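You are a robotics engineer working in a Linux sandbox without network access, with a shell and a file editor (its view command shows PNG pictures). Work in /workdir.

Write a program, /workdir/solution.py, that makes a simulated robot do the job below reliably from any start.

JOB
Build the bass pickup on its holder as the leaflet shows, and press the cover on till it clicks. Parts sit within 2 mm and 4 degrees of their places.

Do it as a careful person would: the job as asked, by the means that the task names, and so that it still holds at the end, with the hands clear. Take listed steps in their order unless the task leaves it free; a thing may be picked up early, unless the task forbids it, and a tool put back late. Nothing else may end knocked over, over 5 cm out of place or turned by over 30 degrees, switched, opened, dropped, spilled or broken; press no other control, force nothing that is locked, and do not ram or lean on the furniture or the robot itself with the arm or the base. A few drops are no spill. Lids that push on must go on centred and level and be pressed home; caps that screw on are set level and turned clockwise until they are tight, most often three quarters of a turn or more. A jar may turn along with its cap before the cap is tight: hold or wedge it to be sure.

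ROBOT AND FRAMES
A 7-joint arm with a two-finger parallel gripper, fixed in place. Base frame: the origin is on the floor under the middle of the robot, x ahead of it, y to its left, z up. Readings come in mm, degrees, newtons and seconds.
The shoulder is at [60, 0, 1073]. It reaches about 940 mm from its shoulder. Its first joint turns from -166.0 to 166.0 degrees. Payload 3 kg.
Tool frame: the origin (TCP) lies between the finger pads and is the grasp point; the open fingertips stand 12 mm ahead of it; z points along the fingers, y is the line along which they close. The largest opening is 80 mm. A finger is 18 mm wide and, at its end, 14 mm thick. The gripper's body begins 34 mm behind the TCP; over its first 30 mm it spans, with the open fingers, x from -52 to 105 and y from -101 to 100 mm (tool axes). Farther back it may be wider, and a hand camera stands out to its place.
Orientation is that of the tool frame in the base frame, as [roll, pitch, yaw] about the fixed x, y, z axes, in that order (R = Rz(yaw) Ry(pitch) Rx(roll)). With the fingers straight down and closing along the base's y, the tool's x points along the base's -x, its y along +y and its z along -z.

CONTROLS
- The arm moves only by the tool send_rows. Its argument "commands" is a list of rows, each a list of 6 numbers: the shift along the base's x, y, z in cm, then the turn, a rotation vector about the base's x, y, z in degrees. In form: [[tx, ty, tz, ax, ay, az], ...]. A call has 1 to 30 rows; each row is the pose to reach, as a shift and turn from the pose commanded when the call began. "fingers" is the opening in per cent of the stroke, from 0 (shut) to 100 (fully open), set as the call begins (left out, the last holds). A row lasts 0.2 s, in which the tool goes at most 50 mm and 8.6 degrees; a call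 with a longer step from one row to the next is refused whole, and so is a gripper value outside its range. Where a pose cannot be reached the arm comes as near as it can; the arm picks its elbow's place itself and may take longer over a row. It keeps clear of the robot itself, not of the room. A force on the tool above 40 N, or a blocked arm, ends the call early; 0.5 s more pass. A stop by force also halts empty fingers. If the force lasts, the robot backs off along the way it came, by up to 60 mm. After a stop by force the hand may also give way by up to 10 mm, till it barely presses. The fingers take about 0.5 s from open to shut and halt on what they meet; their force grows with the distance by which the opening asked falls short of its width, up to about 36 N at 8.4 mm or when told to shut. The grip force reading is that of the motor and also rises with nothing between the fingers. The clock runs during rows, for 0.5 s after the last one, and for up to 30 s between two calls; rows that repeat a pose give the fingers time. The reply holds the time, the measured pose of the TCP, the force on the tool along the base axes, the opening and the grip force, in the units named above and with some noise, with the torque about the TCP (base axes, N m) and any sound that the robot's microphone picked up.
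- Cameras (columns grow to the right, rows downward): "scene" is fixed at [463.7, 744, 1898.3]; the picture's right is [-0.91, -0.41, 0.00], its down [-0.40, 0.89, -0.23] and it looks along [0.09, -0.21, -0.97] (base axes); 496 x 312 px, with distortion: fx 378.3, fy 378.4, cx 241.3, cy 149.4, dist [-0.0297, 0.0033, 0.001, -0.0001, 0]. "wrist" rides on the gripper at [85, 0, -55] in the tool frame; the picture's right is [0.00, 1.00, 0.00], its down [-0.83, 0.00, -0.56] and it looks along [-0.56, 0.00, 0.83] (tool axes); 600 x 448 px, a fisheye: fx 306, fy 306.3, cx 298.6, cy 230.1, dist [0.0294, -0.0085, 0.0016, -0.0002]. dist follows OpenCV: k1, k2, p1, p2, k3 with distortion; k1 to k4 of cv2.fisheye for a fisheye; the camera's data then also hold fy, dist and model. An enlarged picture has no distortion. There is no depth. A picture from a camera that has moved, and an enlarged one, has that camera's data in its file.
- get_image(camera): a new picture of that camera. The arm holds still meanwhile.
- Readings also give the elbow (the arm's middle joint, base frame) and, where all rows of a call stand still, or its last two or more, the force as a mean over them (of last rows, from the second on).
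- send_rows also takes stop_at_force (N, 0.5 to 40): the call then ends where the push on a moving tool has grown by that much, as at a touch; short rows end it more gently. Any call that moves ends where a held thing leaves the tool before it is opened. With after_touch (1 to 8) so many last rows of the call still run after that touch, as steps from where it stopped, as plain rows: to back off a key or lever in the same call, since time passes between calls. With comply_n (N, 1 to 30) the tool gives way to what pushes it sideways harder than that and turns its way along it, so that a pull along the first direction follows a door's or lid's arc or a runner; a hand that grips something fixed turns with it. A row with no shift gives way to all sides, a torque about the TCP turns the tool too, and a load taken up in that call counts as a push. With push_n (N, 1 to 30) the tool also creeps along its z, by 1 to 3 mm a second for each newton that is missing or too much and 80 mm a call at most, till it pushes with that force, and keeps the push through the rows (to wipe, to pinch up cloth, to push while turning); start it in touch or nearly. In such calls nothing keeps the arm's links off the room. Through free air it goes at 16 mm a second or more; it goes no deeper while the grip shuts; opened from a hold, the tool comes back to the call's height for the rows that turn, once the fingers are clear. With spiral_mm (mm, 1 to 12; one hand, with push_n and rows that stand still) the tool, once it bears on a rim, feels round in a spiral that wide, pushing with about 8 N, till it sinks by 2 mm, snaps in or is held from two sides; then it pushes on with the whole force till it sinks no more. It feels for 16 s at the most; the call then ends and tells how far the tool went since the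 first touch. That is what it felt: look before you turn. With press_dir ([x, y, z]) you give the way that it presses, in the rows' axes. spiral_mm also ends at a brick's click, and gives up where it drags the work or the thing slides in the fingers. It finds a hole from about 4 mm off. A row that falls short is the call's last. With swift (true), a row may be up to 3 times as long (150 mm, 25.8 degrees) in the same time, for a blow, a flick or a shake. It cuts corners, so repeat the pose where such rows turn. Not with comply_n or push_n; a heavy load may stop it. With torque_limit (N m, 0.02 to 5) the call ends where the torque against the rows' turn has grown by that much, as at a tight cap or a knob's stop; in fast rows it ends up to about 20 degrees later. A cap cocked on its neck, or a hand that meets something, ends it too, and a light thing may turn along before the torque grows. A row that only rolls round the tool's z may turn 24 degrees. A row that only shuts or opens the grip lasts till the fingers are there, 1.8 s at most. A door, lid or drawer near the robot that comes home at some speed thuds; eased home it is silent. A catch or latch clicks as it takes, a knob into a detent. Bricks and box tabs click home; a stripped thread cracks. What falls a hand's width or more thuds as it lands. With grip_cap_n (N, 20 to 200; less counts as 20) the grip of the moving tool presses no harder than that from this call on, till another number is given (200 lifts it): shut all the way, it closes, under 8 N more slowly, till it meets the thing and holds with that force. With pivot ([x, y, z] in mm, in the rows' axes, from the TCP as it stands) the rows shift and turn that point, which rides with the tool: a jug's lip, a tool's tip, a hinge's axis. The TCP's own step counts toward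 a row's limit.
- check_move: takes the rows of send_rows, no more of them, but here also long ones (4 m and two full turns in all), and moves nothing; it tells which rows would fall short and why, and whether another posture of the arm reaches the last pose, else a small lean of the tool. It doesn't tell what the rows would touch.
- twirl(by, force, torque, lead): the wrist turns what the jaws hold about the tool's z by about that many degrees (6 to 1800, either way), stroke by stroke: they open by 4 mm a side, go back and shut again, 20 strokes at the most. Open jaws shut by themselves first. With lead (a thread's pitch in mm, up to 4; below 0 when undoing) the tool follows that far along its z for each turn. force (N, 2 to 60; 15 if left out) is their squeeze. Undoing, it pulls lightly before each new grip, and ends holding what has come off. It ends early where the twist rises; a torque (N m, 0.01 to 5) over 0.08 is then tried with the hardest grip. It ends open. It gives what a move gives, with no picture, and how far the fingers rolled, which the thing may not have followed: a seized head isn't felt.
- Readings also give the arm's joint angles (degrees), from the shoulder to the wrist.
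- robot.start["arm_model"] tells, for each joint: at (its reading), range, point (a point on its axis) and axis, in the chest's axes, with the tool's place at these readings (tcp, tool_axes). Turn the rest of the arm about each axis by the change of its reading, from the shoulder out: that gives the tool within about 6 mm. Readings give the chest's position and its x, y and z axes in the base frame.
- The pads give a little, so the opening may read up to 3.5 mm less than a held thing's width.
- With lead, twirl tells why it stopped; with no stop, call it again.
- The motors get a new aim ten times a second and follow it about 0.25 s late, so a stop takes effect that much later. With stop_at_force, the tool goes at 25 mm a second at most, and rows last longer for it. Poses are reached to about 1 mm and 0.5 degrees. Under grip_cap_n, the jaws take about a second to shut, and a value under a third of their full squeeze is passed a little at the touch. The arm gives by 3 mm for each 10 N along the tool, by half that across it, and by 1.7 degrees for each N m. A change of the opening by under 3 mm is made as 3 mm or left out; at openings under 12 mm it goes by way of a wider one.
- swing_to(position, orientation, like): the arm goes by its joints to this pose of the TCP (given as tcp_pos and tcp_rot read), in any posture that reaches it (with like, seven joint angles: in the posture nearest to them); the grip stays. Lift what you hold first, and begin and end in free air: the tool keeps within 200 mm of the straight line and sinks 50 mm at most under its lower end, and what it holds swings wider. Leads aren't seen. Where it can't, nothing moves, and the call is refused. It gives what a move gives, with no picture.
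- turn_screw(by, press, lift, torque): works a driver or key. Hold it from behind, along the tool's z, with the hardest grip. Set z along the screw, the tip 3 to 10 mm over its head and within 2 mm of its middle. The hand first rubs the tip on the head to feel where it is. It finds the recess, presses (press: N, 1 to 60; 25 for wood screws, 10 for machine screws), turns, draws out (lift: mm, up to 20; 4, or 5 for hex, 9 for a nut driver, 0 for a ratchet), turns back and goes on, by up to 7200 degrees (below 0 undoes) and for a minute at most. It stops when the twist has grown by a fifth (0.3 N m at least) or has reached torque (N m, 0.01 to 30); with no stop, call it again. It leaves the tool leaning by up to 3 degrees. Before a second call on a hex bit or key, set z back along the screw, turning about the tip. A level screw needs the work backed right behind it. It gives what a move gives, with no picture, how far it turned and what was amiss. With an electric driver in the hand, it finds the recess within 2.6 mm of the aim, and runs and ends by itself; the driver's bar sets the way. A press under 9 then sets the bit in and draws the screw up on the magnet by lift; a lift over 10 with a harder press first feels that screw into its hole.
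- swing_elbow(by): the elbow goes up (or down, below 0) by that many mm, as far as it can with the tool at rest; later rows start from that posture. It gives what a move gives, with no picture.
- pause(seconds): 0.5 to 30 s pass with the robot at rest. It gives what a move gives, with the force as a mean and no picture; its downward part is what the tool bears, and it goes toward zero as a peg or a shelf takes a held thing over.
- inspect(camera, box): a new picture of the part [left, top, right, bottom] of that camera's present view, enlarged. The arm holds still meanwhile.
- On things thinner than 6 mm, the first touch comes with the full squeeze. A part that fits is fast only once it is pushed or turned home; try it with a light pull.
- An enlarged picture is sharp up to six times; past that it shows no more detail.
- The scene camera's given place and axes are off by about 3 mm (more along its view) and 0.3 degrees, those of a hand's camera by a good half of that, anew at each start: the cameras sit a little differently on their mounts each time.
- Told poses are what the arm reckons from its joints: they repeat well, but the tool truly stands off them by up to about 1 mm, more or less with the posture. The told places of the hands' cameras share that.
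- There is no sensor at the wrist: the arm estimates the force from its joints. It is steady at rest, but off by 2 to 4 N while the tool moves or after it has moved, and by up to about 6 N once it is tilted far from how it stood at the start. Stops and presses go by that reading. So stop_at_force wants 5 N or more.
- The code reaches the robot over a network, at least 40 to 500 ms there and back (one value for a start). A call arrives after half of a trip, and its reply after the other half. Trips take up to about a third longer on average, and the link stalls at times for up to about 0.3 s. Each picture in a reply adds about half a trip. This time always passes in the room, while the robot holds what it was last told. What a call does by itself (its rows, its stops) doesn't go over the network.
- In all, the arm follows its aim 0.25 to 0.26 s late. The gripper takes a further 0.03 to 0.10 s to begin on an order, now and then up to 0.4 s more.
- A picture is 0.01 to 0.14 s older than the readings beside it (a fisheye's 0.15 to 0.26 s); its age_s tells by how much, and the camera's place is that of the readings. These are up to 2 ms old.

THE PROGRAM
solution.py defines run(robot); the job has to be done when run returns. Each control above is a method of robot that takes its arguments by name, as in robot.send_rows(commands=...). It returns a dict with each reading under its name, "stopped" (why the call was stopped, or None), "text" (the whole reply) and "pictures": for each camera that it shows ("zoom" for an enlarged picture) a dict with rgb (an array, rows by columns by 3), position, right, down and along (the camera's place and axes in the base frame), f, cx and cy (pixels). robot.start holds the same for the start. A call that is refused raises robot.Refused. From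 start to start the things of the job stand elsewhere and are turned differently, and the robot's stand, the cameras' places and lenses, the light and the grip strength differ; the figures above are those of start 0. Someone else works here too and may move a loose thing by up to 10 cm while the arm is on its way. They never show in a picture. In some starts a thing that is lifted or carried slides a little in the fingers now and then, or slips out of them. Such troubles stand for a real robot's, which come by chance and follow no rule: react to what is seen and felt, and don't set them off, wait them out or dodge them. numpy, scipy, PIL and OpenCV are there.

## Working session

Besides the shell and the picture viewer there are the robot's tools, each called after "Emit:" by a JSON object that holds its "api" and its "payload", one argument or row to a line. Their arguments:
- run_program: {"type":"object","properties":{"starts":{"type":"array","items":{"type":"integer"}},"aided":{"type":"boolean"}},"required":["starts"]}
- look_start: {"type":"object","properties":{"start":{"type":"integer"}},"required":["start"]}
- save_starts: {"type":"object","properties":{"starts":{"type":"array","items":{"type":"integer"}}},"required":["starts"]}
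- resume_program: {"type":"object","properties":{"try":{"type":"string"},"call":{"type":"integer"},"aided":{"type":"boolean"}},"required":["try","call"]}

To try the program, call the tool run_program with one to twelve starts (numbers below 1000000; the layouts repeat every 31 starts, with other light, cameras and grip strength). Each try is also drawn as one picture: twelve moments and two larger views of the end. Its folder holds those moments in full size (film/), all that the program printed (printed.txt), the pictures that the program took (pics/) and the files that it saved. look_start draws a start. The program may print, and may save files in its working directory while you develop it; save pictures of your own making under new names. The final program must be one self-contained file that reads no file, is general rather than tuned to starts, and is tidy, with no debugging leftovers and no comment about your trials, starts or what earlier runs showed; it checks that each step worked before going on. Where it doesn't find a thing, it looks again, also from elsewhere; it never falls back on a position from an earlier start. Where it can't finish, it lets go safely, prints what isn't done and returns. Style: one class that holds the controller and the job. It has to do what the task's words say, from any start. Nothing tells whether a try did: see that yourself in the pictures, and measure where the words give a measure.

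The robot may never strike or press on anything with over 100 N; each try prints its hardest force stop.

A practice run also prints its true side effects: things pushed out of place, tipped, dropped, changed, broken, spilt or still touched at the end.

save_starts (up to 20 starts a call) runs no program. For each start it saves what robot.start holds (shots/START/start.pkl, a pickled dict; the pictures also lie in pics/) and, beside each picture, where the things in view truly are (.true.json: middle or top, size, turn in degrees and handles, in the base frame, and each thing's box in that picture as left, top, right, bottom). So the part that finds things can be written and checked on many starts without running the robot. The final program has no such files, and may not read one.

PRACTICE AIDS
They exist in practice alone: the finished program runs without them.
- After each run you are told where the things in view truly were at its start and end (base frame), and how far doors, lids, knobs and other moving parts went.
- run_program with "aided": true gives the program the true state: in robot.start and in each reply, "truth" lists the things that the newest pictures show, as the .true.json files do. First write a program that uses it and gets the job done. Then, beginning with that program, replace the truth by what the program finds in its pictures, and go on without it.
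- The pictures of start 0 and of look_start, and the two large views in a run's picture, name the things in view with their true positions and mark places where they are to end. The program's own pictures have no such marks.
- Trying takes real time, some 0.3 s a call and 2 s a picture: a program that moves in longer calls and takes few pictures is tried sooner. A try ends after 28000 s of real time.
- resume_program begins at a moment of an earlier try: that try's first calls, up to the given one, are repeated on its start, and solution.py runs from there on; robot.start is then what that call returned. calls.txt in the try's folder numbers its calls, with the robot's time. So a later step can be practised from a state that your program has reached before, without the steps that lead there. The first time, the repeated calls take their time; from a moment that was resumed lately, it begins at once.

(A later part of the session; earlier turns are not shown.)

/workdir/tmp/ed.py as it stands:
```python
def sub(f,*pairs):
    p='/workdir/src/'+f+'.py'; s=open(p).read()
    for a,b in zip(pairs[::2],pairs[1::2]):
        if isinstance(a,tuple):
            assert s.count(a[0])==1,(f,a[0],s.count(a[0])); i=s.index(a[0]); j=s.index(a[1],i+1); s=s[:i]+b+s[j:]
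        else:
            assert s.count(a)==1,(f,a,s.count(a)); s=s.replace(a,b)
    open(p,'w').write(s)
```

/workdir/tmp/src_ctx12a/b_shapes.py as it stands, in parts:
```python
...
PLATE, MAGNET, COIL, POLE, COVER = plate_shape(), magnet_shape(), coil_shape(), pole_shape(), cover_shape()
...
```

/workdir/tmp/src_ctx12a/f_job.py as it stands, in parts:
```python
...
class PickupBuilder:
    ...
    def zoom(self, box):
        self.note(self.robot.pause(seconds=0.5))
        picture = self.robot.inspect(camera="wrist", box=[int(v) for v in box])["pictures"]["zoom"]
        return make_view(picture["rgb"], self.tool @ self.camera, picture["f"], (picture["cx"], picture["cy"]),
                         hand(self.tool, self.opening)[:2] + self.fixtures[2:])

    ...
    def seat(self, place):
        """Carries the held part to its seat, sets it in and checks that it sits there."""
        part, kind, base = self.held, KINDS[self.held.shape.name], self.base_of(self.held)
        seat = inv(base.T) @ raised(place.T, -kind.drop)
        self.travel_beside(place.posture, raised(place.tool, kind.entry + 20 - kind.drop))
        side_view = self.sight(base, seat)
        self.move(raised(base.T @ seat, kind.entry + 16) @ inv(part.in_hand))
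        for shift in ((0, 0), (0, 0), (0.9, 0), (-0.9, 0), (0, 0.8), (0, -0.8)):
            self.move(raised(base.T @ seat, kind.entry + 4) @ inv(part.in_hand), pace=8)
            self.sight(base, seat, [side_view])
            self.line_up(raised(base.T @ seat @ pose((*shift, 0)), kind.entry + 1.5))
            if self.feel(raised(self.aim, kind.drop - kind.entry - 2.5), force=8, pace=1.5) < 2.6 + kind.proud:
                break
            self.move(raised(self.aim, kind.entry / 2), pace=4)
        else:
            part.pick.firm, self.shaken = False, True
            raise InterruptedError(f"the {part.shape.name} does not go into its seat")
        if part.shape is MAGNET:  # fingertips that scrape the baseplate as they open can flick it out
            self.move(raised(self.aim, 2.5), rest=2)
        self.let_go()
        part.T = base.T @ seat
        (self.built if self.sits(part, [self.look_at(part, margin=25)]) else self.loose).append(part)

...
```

View /workdir/tmp/a.png

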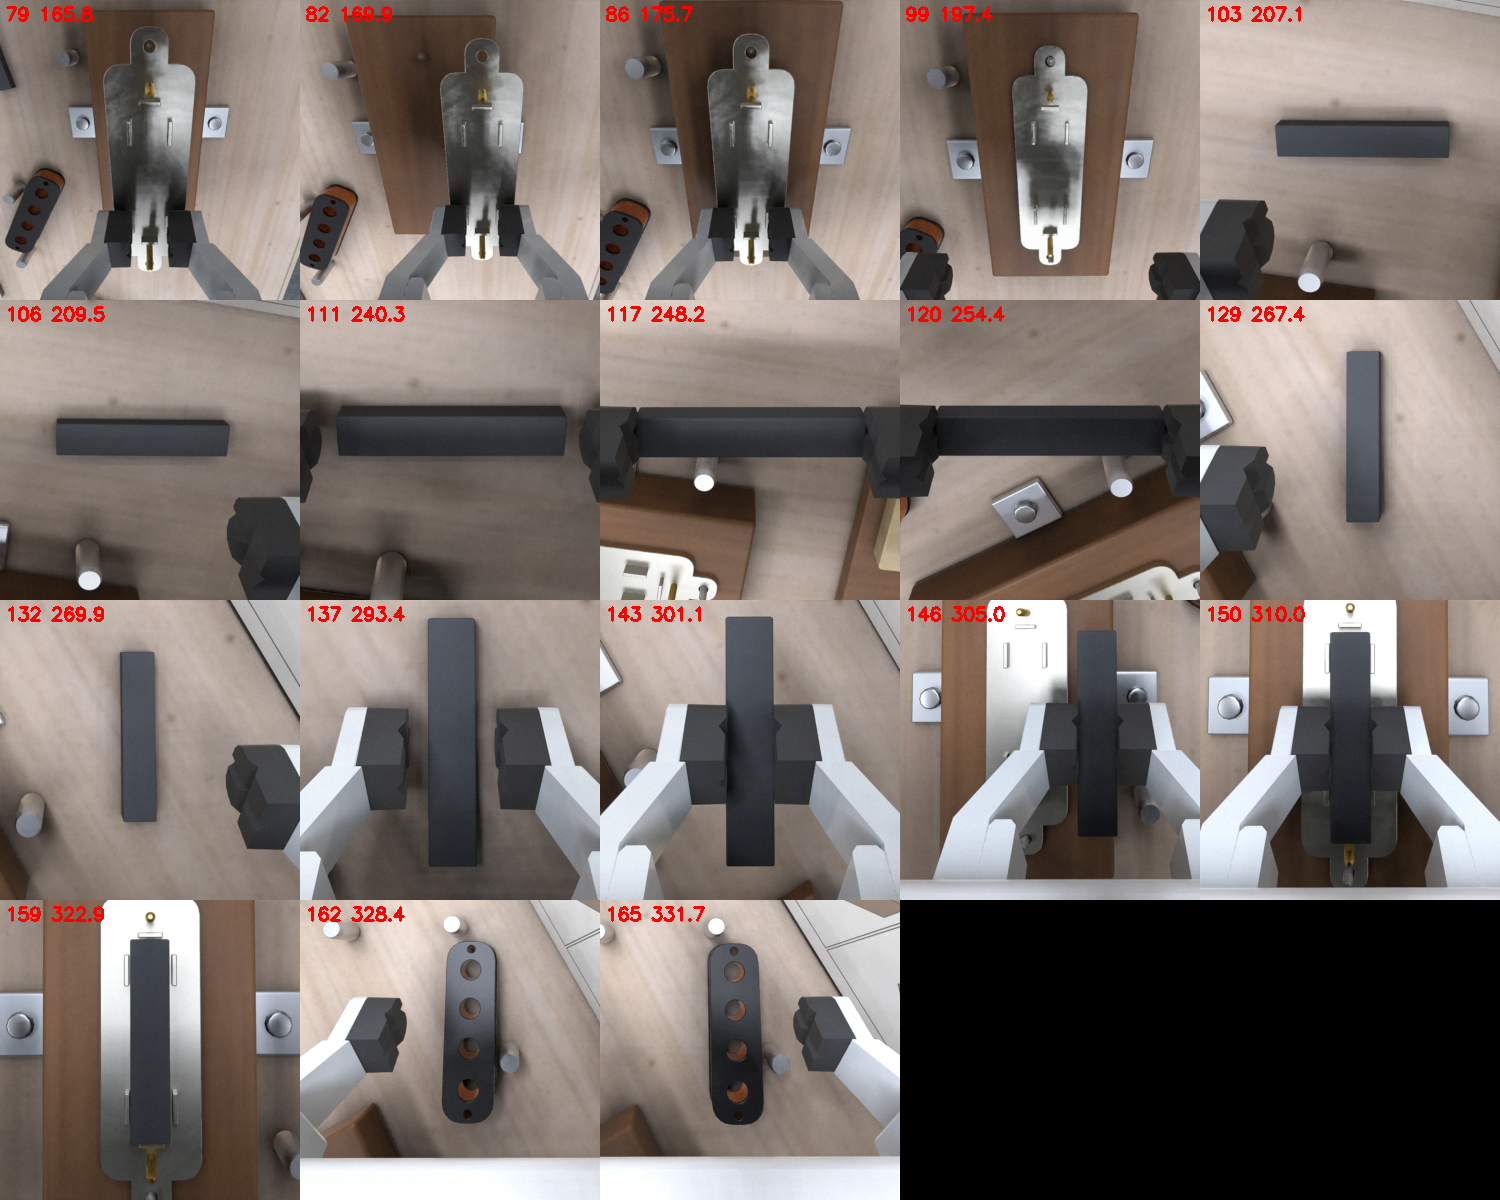

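```bash
cd /workdir; awk '$2>60 && $2<125' runs/055_start288/calls.txt | awk '{printf "%s:%s:%s ", $1,$2,substr($4,1,4)} END{print ""}'; python - <<'E'
import cv2,glob,numpy as np,json
calls=[l.split() for l in open('runs/055_start288/calls.txt')]
ins=[c for c in calls if c[-1]=='inspect']; pics=sorted(glob.glob('runs/055_start288/pics/*zoom.png'))
ims=[]
for c,p in zip(ins,pics):
    if 25<float(c[1])<160:
        im=cv2.resize(cv2.imread(p),(300,300)); cv2.putText(im,c[0]+' '+c[1],(5,20),0,.6,(0,0,255),2); ims.append(im)
while len(ims)%5: ims.append(0*ims[0])
cv2.imwrite('tmp/a.png',np.vstack([np.hstack(ims[i:i+5]) for i in range(0,len(ims),5)]))
E
```

```text
28:66.6:swin 29:68.0:send 30:70.3:send 31:71.4:paus 32:71.5:insp 33:75.3:send 34:76.4:send 35:77.4:send 36:78.7:send 37:79.8:paus 38:79.9:insp 39:83.9:swin 40:85.4:swin 41:86.6:paus 42:86.7:insp 43:89.9:send 44:91.0:send 45:92.1:paus 46:92.2:insp 47:96.5:send 48:98.5:send 49:99.4:send 50:101.2:send 51:102.9:send 52:104.8:swin 53:106.8:swin 54:107.9:paus 55:108.0:insp 56:109.2:paus 57:109.4:insp 58:110.6:paus 59:110.8:insp 60:112.0:paus 61:112.1:insp 62:121.2:swin 63:123.0:swin 64:124.2:paus 65:124.3:insp 
```

View /workdir/tmp/a.png

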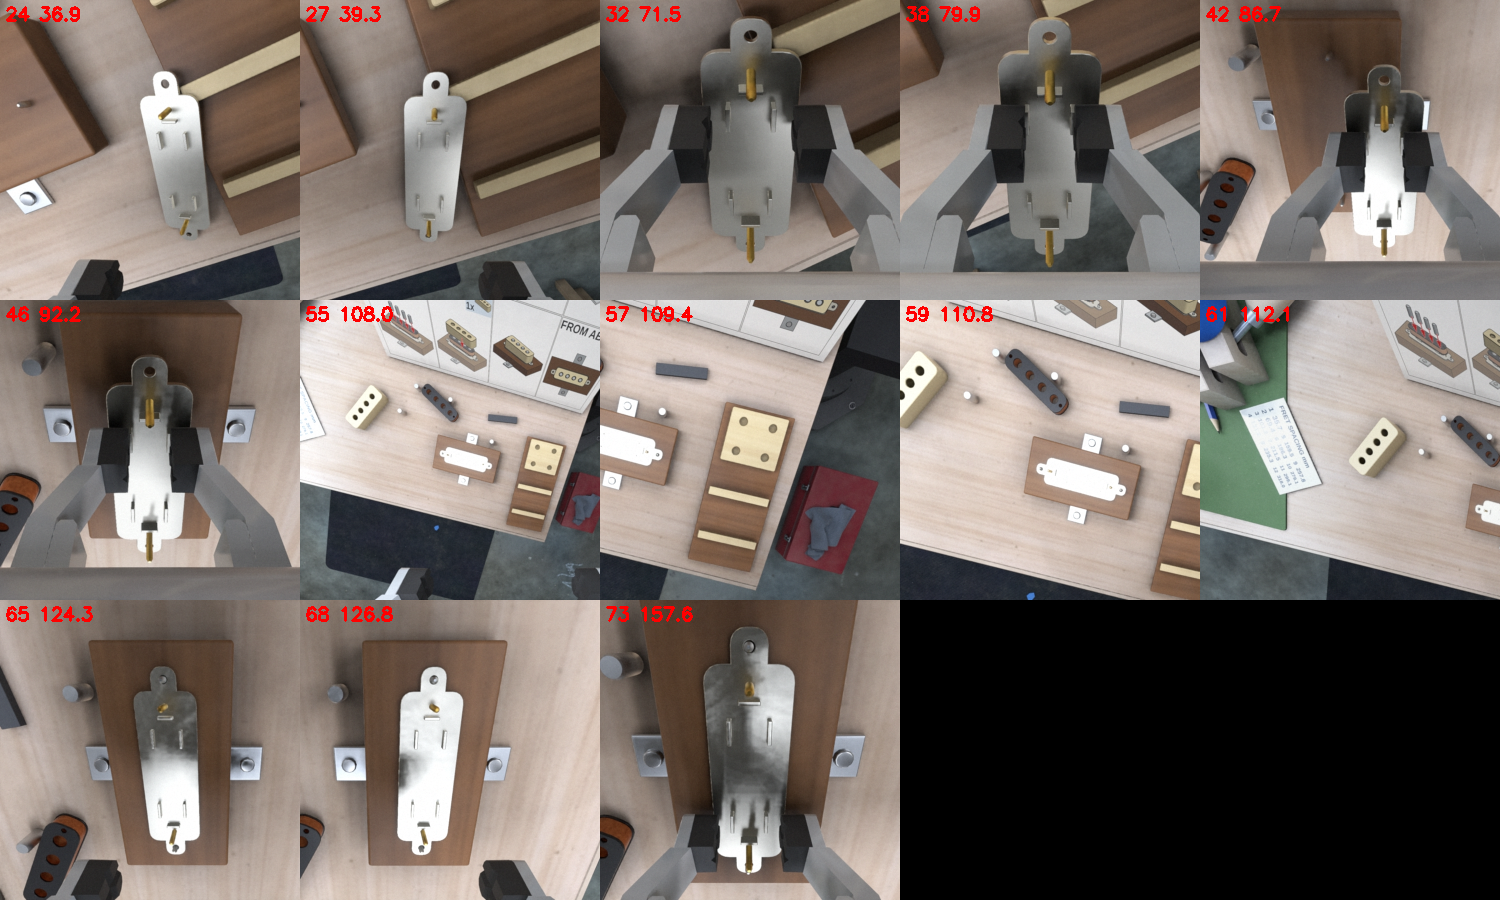

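```bash
cd /workdir; cat > solution.py <<'E'
def run(robot):
    def say(n,r): print(n,r['time_s'],r['tcp_pos'],r['tcp_rot'],'F',r['force'],'w',r['grip_width'],r['grip_force'],r['stopped'])
    say('start',robot.start)
    say('pause',robot.pause(seconds=0.5))
    robot.get_image(camera='wrist')
    say('open',robot.send_rows(commands=[[0]*6]*2,fingers=22.9/0.8))
    robot.get_image(camera='wrist')
E
```

```text
(no output)
```

Emit:
{"api": "resume_program", "payload": {
  "try": "055_start288",
  "call": 48
}}

```text
start 288: the program ran to its end; ended at 101 s after 4 calls; force stops 0; side effects: pu plate is still touched; picture: runs/056_start288/film.png
truly, at the start (base frame, mm): pickup baseplate middle [361.0, 528.0, 917.0], turned 72.0 degrees; bar magnet middle [409.0, 358.0, 903.0], turned 9.0 degrees; wound coil middle [544.0, 364.0, 907.0], turned -29.0 degrees; pole piece middle [522.0, 353.0, 909.0], turned 55.0 degrees; pole piece middle [621.0, 401.0, 909.0], turned 53.0 degrees; pole piece middle [594.0, 347.0, 909.0], turned 178.0 degrees; pole piece middle [420.0, 411.0, 909.0], turned -114.0 degrees; pickup cover middle [692.0, 414.0, 912.0], turned -122.0 degrees; pickup parts board middle [298.0, 482.0, 908.0], turned -178.0 degrees; leaflet middle [455.0, 208.0, 1033.0], turned 180.0 degrees
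truly, at the end (base frame, mm): pickup baseplate middle [465.0, 462.0, 930.0], turned 0.0 degrees; bar magnet middle [409.0, 358.0, 903.0], turned 9.0 degrees; wound coil middle [544.0, 364.0, 907.0], turned -29.0 degrees; pole piece middle [522.0, 353.0, 909.0], turned 55.0 degrees; pole piece middle [621.0, 401.0, 909.0], turned 53.0 degrees; pole piece middle [594.0, 347.0, 909.0], turned 178.0 degrees; pole piece middle [420.0, 411.0, 909.0], turned -114.0 degrees; pickup cover middle [692.0, 414.0, 912.0], turned -122.0 degrees; pickup parts board middle [298.0, 482.0, 908.0], turned -178.0 degrees; blue bar clamp handle middle [458.0, 609.0, 747.0], turned to -0.0 degrees (shut 0.0, open 360.0); leaflet middle [455.0, 208.0, 1033.0], turned 180.0 degrees; blue bar clamp jaw middle [515.0, 610.0, 734.0], slid to 0.0 (shut 0.0, open 420.0); blue bar clamp pad middle [554.0, 609.0, 747.0], slid to -0.0 (shut 0.0, open 25.0); grey bar clamp handle middle [438.0, 619.0, 608.0], turned to 0.0 degrees (shut 0.0, open 360.0); grey bar clamp jaw middle [495.0, 620.0, 594.0], slid to 0.0 (shut 0.0, open 420.0); blue bar clamp middle [640.0, 610.0, 734.0], turned -180.0 degrees
truly, parts that move: blue bar clamp handle turns from 0 (shut) to 360 (open) degrees: -0 at the start, -0 to -0 on the way, -0 at the end; blue bar clamp pad slides from 0 (shut) to 25 (open) mm: -0 at the start, -0 to -0 on the way, -0 at the end; blue bar clamp jaw slides from 0 (shut) to 420 (open) mm: 0 at the start, 0 to 0 on the way, 0 at the end; grey bar clamp handle turns from 0 (shut) to 360 (open) degrees: 0 at the start, 0 to 0 on the way, 0 at the end; grey bar clamp jaw slides from 0 (shut) to 420 (open) mm: 0 at the start, 0 to 0 on the way, 0 at the end
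start 98.5 [443.9, 461.8, 937.5] [-179.9, -9.6, -179.9] F [-1.2, 0.3, 5.1] w 15.9 31.0 None
pause 99.7 [443.9, 461.8, 937.5] [-179.9, -9.7, -179.9] F [-0.9, 0.6, 5.2] w 15.9 30.9 None
open 101.1 [444.1, 462.1, 937.4] [-180.0, -9.6, -179.9] F [-0.9, 0.9, 6.8] w 22.9 0.1 None
```

```bash
cd /workdir; cat > solution.py <<'E'
def run(robot):
    def say(n,r): print(n,r['time_s'],r['tcp_pos'],r['tcp_rot'],'F',r['force'],'w',r['grip_width'],r['grip_force'],r['stopped'])
    say('start',robot.start)
    say('open',robot.send_rows(commands=[[0]*6]*2,fingers=22.9/0.8))
    say('up',robot.send_rows(commands=[[0,0,0.8*k,0,0,0] for k in (1,2,3)]))
E
```

```text
(no output)
```

Emit:
{"api": "resume_program", "payload": {
  "try": "055_start288",
  "call": 48
}}

```text
start 288: the program ran to its end; ended at 101 s after 2 calls; force stops 1, the hardest at 40 N; side effects: none; picture: runs/057_start288/film.png
truly, at the start (base frame, mm): pickup baseplate middle [361.0, 528.0, 917.0], turned 72.0 degrees; bar magnet middle [409.0, 358.0, 903.0], turned 9.0 degrees; wound coil middle [544.0, 364.0, 907.0], turned -29.0 degrees; pole piece middle [522.0, 353.0, 909.0], turned 55.0 degrees; pole piece middle [621.0, 401.0, 909.0], turned 53.0 degrees; pole piece middle [594.0, 347.0, 909.0], turned 178.0 degrees; pole piece middle [420.0, 411.0, 909.0], turned -114.0 degrees; pickup cover middle [692.0, 414.0, 912.0], turned -122.0 degrees; pickup parts board middle [298.0, 482.0, 908.0], turned -178.0 degrees; leaflet middle [455.0, 208.0, 1033.0], turned 180.0 degrees
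truly, at the end (base frame, mm): pickup baseplate middle [465.0, 462.0, 930.0], turned 0.0 degrees; bar magnet middle [409.0, 358.0, 903.0], turned 9.0 degrees; wound coil middle [544.0, 364.0, 907.0], turned -29.0 degrees; pole piece middle [522.0, 353.0, 909.0], turned 55.0 degrees; pole piece middle [621.0, 401.0, 909.0], turned 53.0 degrees; pole piece middle [594.0, 347.0, 909.0], turned 178.0 degrees; pole piece middle [420.0, 411.0, 909.0], turned -114.0 degrees; pickup cover middle [692.0, 414.0, 912.0], turned -122.0 degrees; pickup parts board middle [298.0, 482.0, 908.0], turned -178.0 degrees; leaflet middle [455.0, 208.0, 1033.0], turned 180.0 degrees; blue bar clamp handle middle [458.0, 609.0, 747.0], turned to -0.0 degrees (shut 0.0, open 360.0); blue bar clamp jaw middle [515.0, 610.0, 734.0], slid to 0.0 (shut 0.0, open 420.0); blue bar clamp pad middle [554.0, 609.0, 747.0], slid to -0.0 (shut 0.0, open 25.0); grey bar clamp handle middle [438.0, 619.0, 608.0], turned to 0.0 degrees (shut 0.0, open 360.0); blue bar clamp middle [640.0, 610.0, 734.0], turned -180.0 degrees; grey bar clamp jaw middle [495.0, 620.0, 594.0], slid to 0.0 (shut 0.0, open 420.0)
truly, parts that move: blue bar clamp handle turns from 0 (shut) to 360 (open) degrees: -0 at the start, -0 to -0 on the way, -0 at the end; blue bar clamp jaw slides from 0 (shut) to 420 (open) mm: 0 at the start, 0 to 0 on the way, 0 at the end; blue bar clamp pad slides from 0 (shut) to 25 (open) mm: -0 at the start, -0 to -0 on the way, -0 at the end; grey bar clamp handle turns from 0 (shut) to 360 (open) degrees: 0 at the start, 0 to 0 on the way, 0 at the end; grey bar clamp jaw slides from 0 (shut) to 420 (open) mm: 0 at the start, 0 to 0 on the way, 0 at the end
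start 98.5 [443.9, 461.8, 937.5] [-179.9, -9.6, -179.9] F [-1.2, 0.3, 5.1] w 15.9 31.0 None
open 99.4 [444.4, 461.5, 937.5] [-179.9, -9.5, -179.9] F [-0.1, 0.7, 2.1] w 25.9 0.0 stopped in row 1: the force on the tool passed its limit at 40 N (the readings are from after the stop); the commanded pose is now the measured one
up 100.7 [444.4, 461.6, 961.9] [-180.0, -9.5, -179.9] F [-0.4, 0.7, 0.2] w 25.9 0.0 None
```

```bash
cd /workdir; cat > solution.py <<'E'
def run(robot):
    def say(n,r): print(n,r['time_s'],r['tcp_pos'],r['tcp_rot'],'F',r['force'],'w',r['grip_width'],r['grip_force'],r['stopped'])
    say('lift',robot.send_rows(commands=[[0,0,0.25,0,0,0]]*3))
    say('open',robot.send_rows(commands=[[0]*6]*2,fingers=22.9/0.8))
    say('up',robot.send_rows(commands=[[0,0,0.8*k,0,0,0] for k in (1,2,3)]))
E
for r in runs/04[58]_* runs/053_* runs/054_*; do grep -A1 -m1 "lined" $r/log.txt | tail -1; done | sed -E 's/ +/ /g' | awk '{print $4, $NF}' | tr '\n' ';'
```

```text
0.9 1.1];1.6 5.7];2.1 4.7];1.9 4.1];2.0 5.5];2.2 3.1];0.9 -0.4];1.4 6.6];2.6 4.3];1.7 4.7];2.0 6.2];1.2 4.6];1.9 4.2];1.4 ];1.4 3.3];1.6 4.5];1.9 3.7];1.8 1.6];0.6 2.2];1.6 3.9];1.1 0.8];2.2 1.1];2.0 2.4];1.7 0.5];1.9 2.4];1.9 3.5];1.7 2.1];1.4 4.2];1.5 4.9];1.7 3.4];2.0 3.4];1.9 4.3];1.5 ];1.6 6.5];2.0 7.8];1.8 4.1];1.6 ];1.2 2.2];2.1 2.1];1.7 4.3];0.8 2.9];2.0 3.6];1.7 3.5];1.9 ];1.3 4.2];2.2 ];1.7 4.2];1.8 6.7];
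```

Emit:
{"api": "resume_program", "payload": {
  "try": "055_start288",
  "call": 48
}}

```text
start 288: the program ran to its end; ended at 102 s after 3 calls; force stops 0; side effects: none; picture: runs/058_start288/film.png
truly, at the start (base frame, mm): pickup baseplate middle [361.0, 528.0, 917.0], turned 72.0 degrees; bar magnet middle [409.0, 358.0, 903.0], turned 9.0 degrees; wound coil middle [544.0, 364.0, 907.0], turned -29.0 degrees; pole piece middle [522.0, 353.0, 909.0], turned 55.0 degrees; pole piece middle [621.0, 401.0, 909.0], turned 53.0 degrees; pole piece middle [594.0, 347.0, 909.0], turned 178.0 degrees; pole piece middle [420.0, 411.0, 909.0], turned -114.0 degrees; pickup cover middle [692.0, 414.0, 912.0], turned -122.0 degrees; pickup parts board middle [298.0, 482.0, 908.0], turned -178.0 degrees; leaflet middle [455.0, 208.0, 1033.0], turned 180.0 degrees
truly, at the end (base frame, mm): pickup baseplate middle [465.0, 462.0, 930.0], turned 0.0 degrees; bar magnet middle [409.0, 358.0, 903.0], turned 9.0 degrees; wound coil middle [544.0, 364.0, 907.0], turned -29.0 degrees; pole piece middle [522.0, 353.0, 909.0], turned 55.0 degrees; pole piece middle [621.0, 401.0, 909.0], turned 53.0 degrees; pole piece middle [594.0, 347.0, 909.0], turned 178.0 degrees; pole piece middle [420.0, 411.0, 909.0], turned -114.0 degrees; pickup cover middle [692.0, 414.0, 912.0], turned -122.0 degrees; pickup parts board middle [298.0, 482.0, 908.0], turned -178.0 degrees; leaflet middle [455.0, 208.0, 1033.0], turned 180.0 degrees; blue bar clamp handle middle [458.0, 609.0, 747.0], turned to -0.0 degrees (shut 0.0, open 360.0); blue bar clamp jaw middle [515.0, 610.0, 734.0], slid to 0.0 (shut 0.0, open 420.0); blue bar clamp pad middle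 [554.0, 609.0, 747.0], slid to -0.0 (shut 0.0, open 25.0); grey bar clamp handle middle [438.0, 619.0, 608.0], turned to 0.0 degrees (shut 0.0, open 360.0); blue bar clamp middle [640.0, 610.0, 734.0], turned -180.0 degrees; grey bar clamp jaw middle [495.0, 620.0, 594.0], slid to 0.0 (shut 0.0, open 420.0)
truly, parts that move: blue bar clamp handle turns from 0 (shut) to 360 (open) degrees: -0 at the start, -0 to -0 on the way, -0 at the end; blue bar clamp jaw slides from 0 (shut) to 420 (open) mm: 0 at the start, 0 to 0 on the way, 0 at the end; blue bar clamp pad slides from 0 (shut) to 25 (open) mm: -0 at the start, -0 to -0 on the way, -0 at the end; grey bar clamp handle turns from 0 (shut) to 360 (open) degrees: 0 at the start, 0 to 0 on the way, 0 at the end; grey bar clamp jaw slides from 0 (shut) to 420 (open) mm: 0 at the start, 0 to 0 on the way, 0 at the end
lift 99.8 [443.6, 461.5, 938.6] [-179.8, -9.7, -179.9] F [-1.1, 1.1, 0.9] w 15.9 31.1 None
open 101.0 [443.6, 461.5, 938.6] [-179.8, -9.7, -179.9] F [-1.3, 1.1, 1.4] w 22.9 0.1 None
up 102.2 [444.1, 461.6, 963.2] [-179.9, -9.7, -179.9] F [0.0, 1.1, -0.3] w 22.9 0.1 None
```

```bash
cd /workdir/tmp; python - <<'E'
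from ed import sub
sub('f_job','''        if part.shape is MAGNET:  # fingertips that scrape the baseplate as they open can flick it out
''','''        if part.shape is PLATE or part.shape is MAGNET:  # the fingertips must not scrape the baseplate as they open
''')
E
cd ..; cat src/*.py | awk 'length>120' | wc -l; cp tmp/solution_wrap.py solution.py; cat solution.py
```

```text
0
import sys
sys.path.insert(0, '/workdir/tmp')
from wrap import run
```

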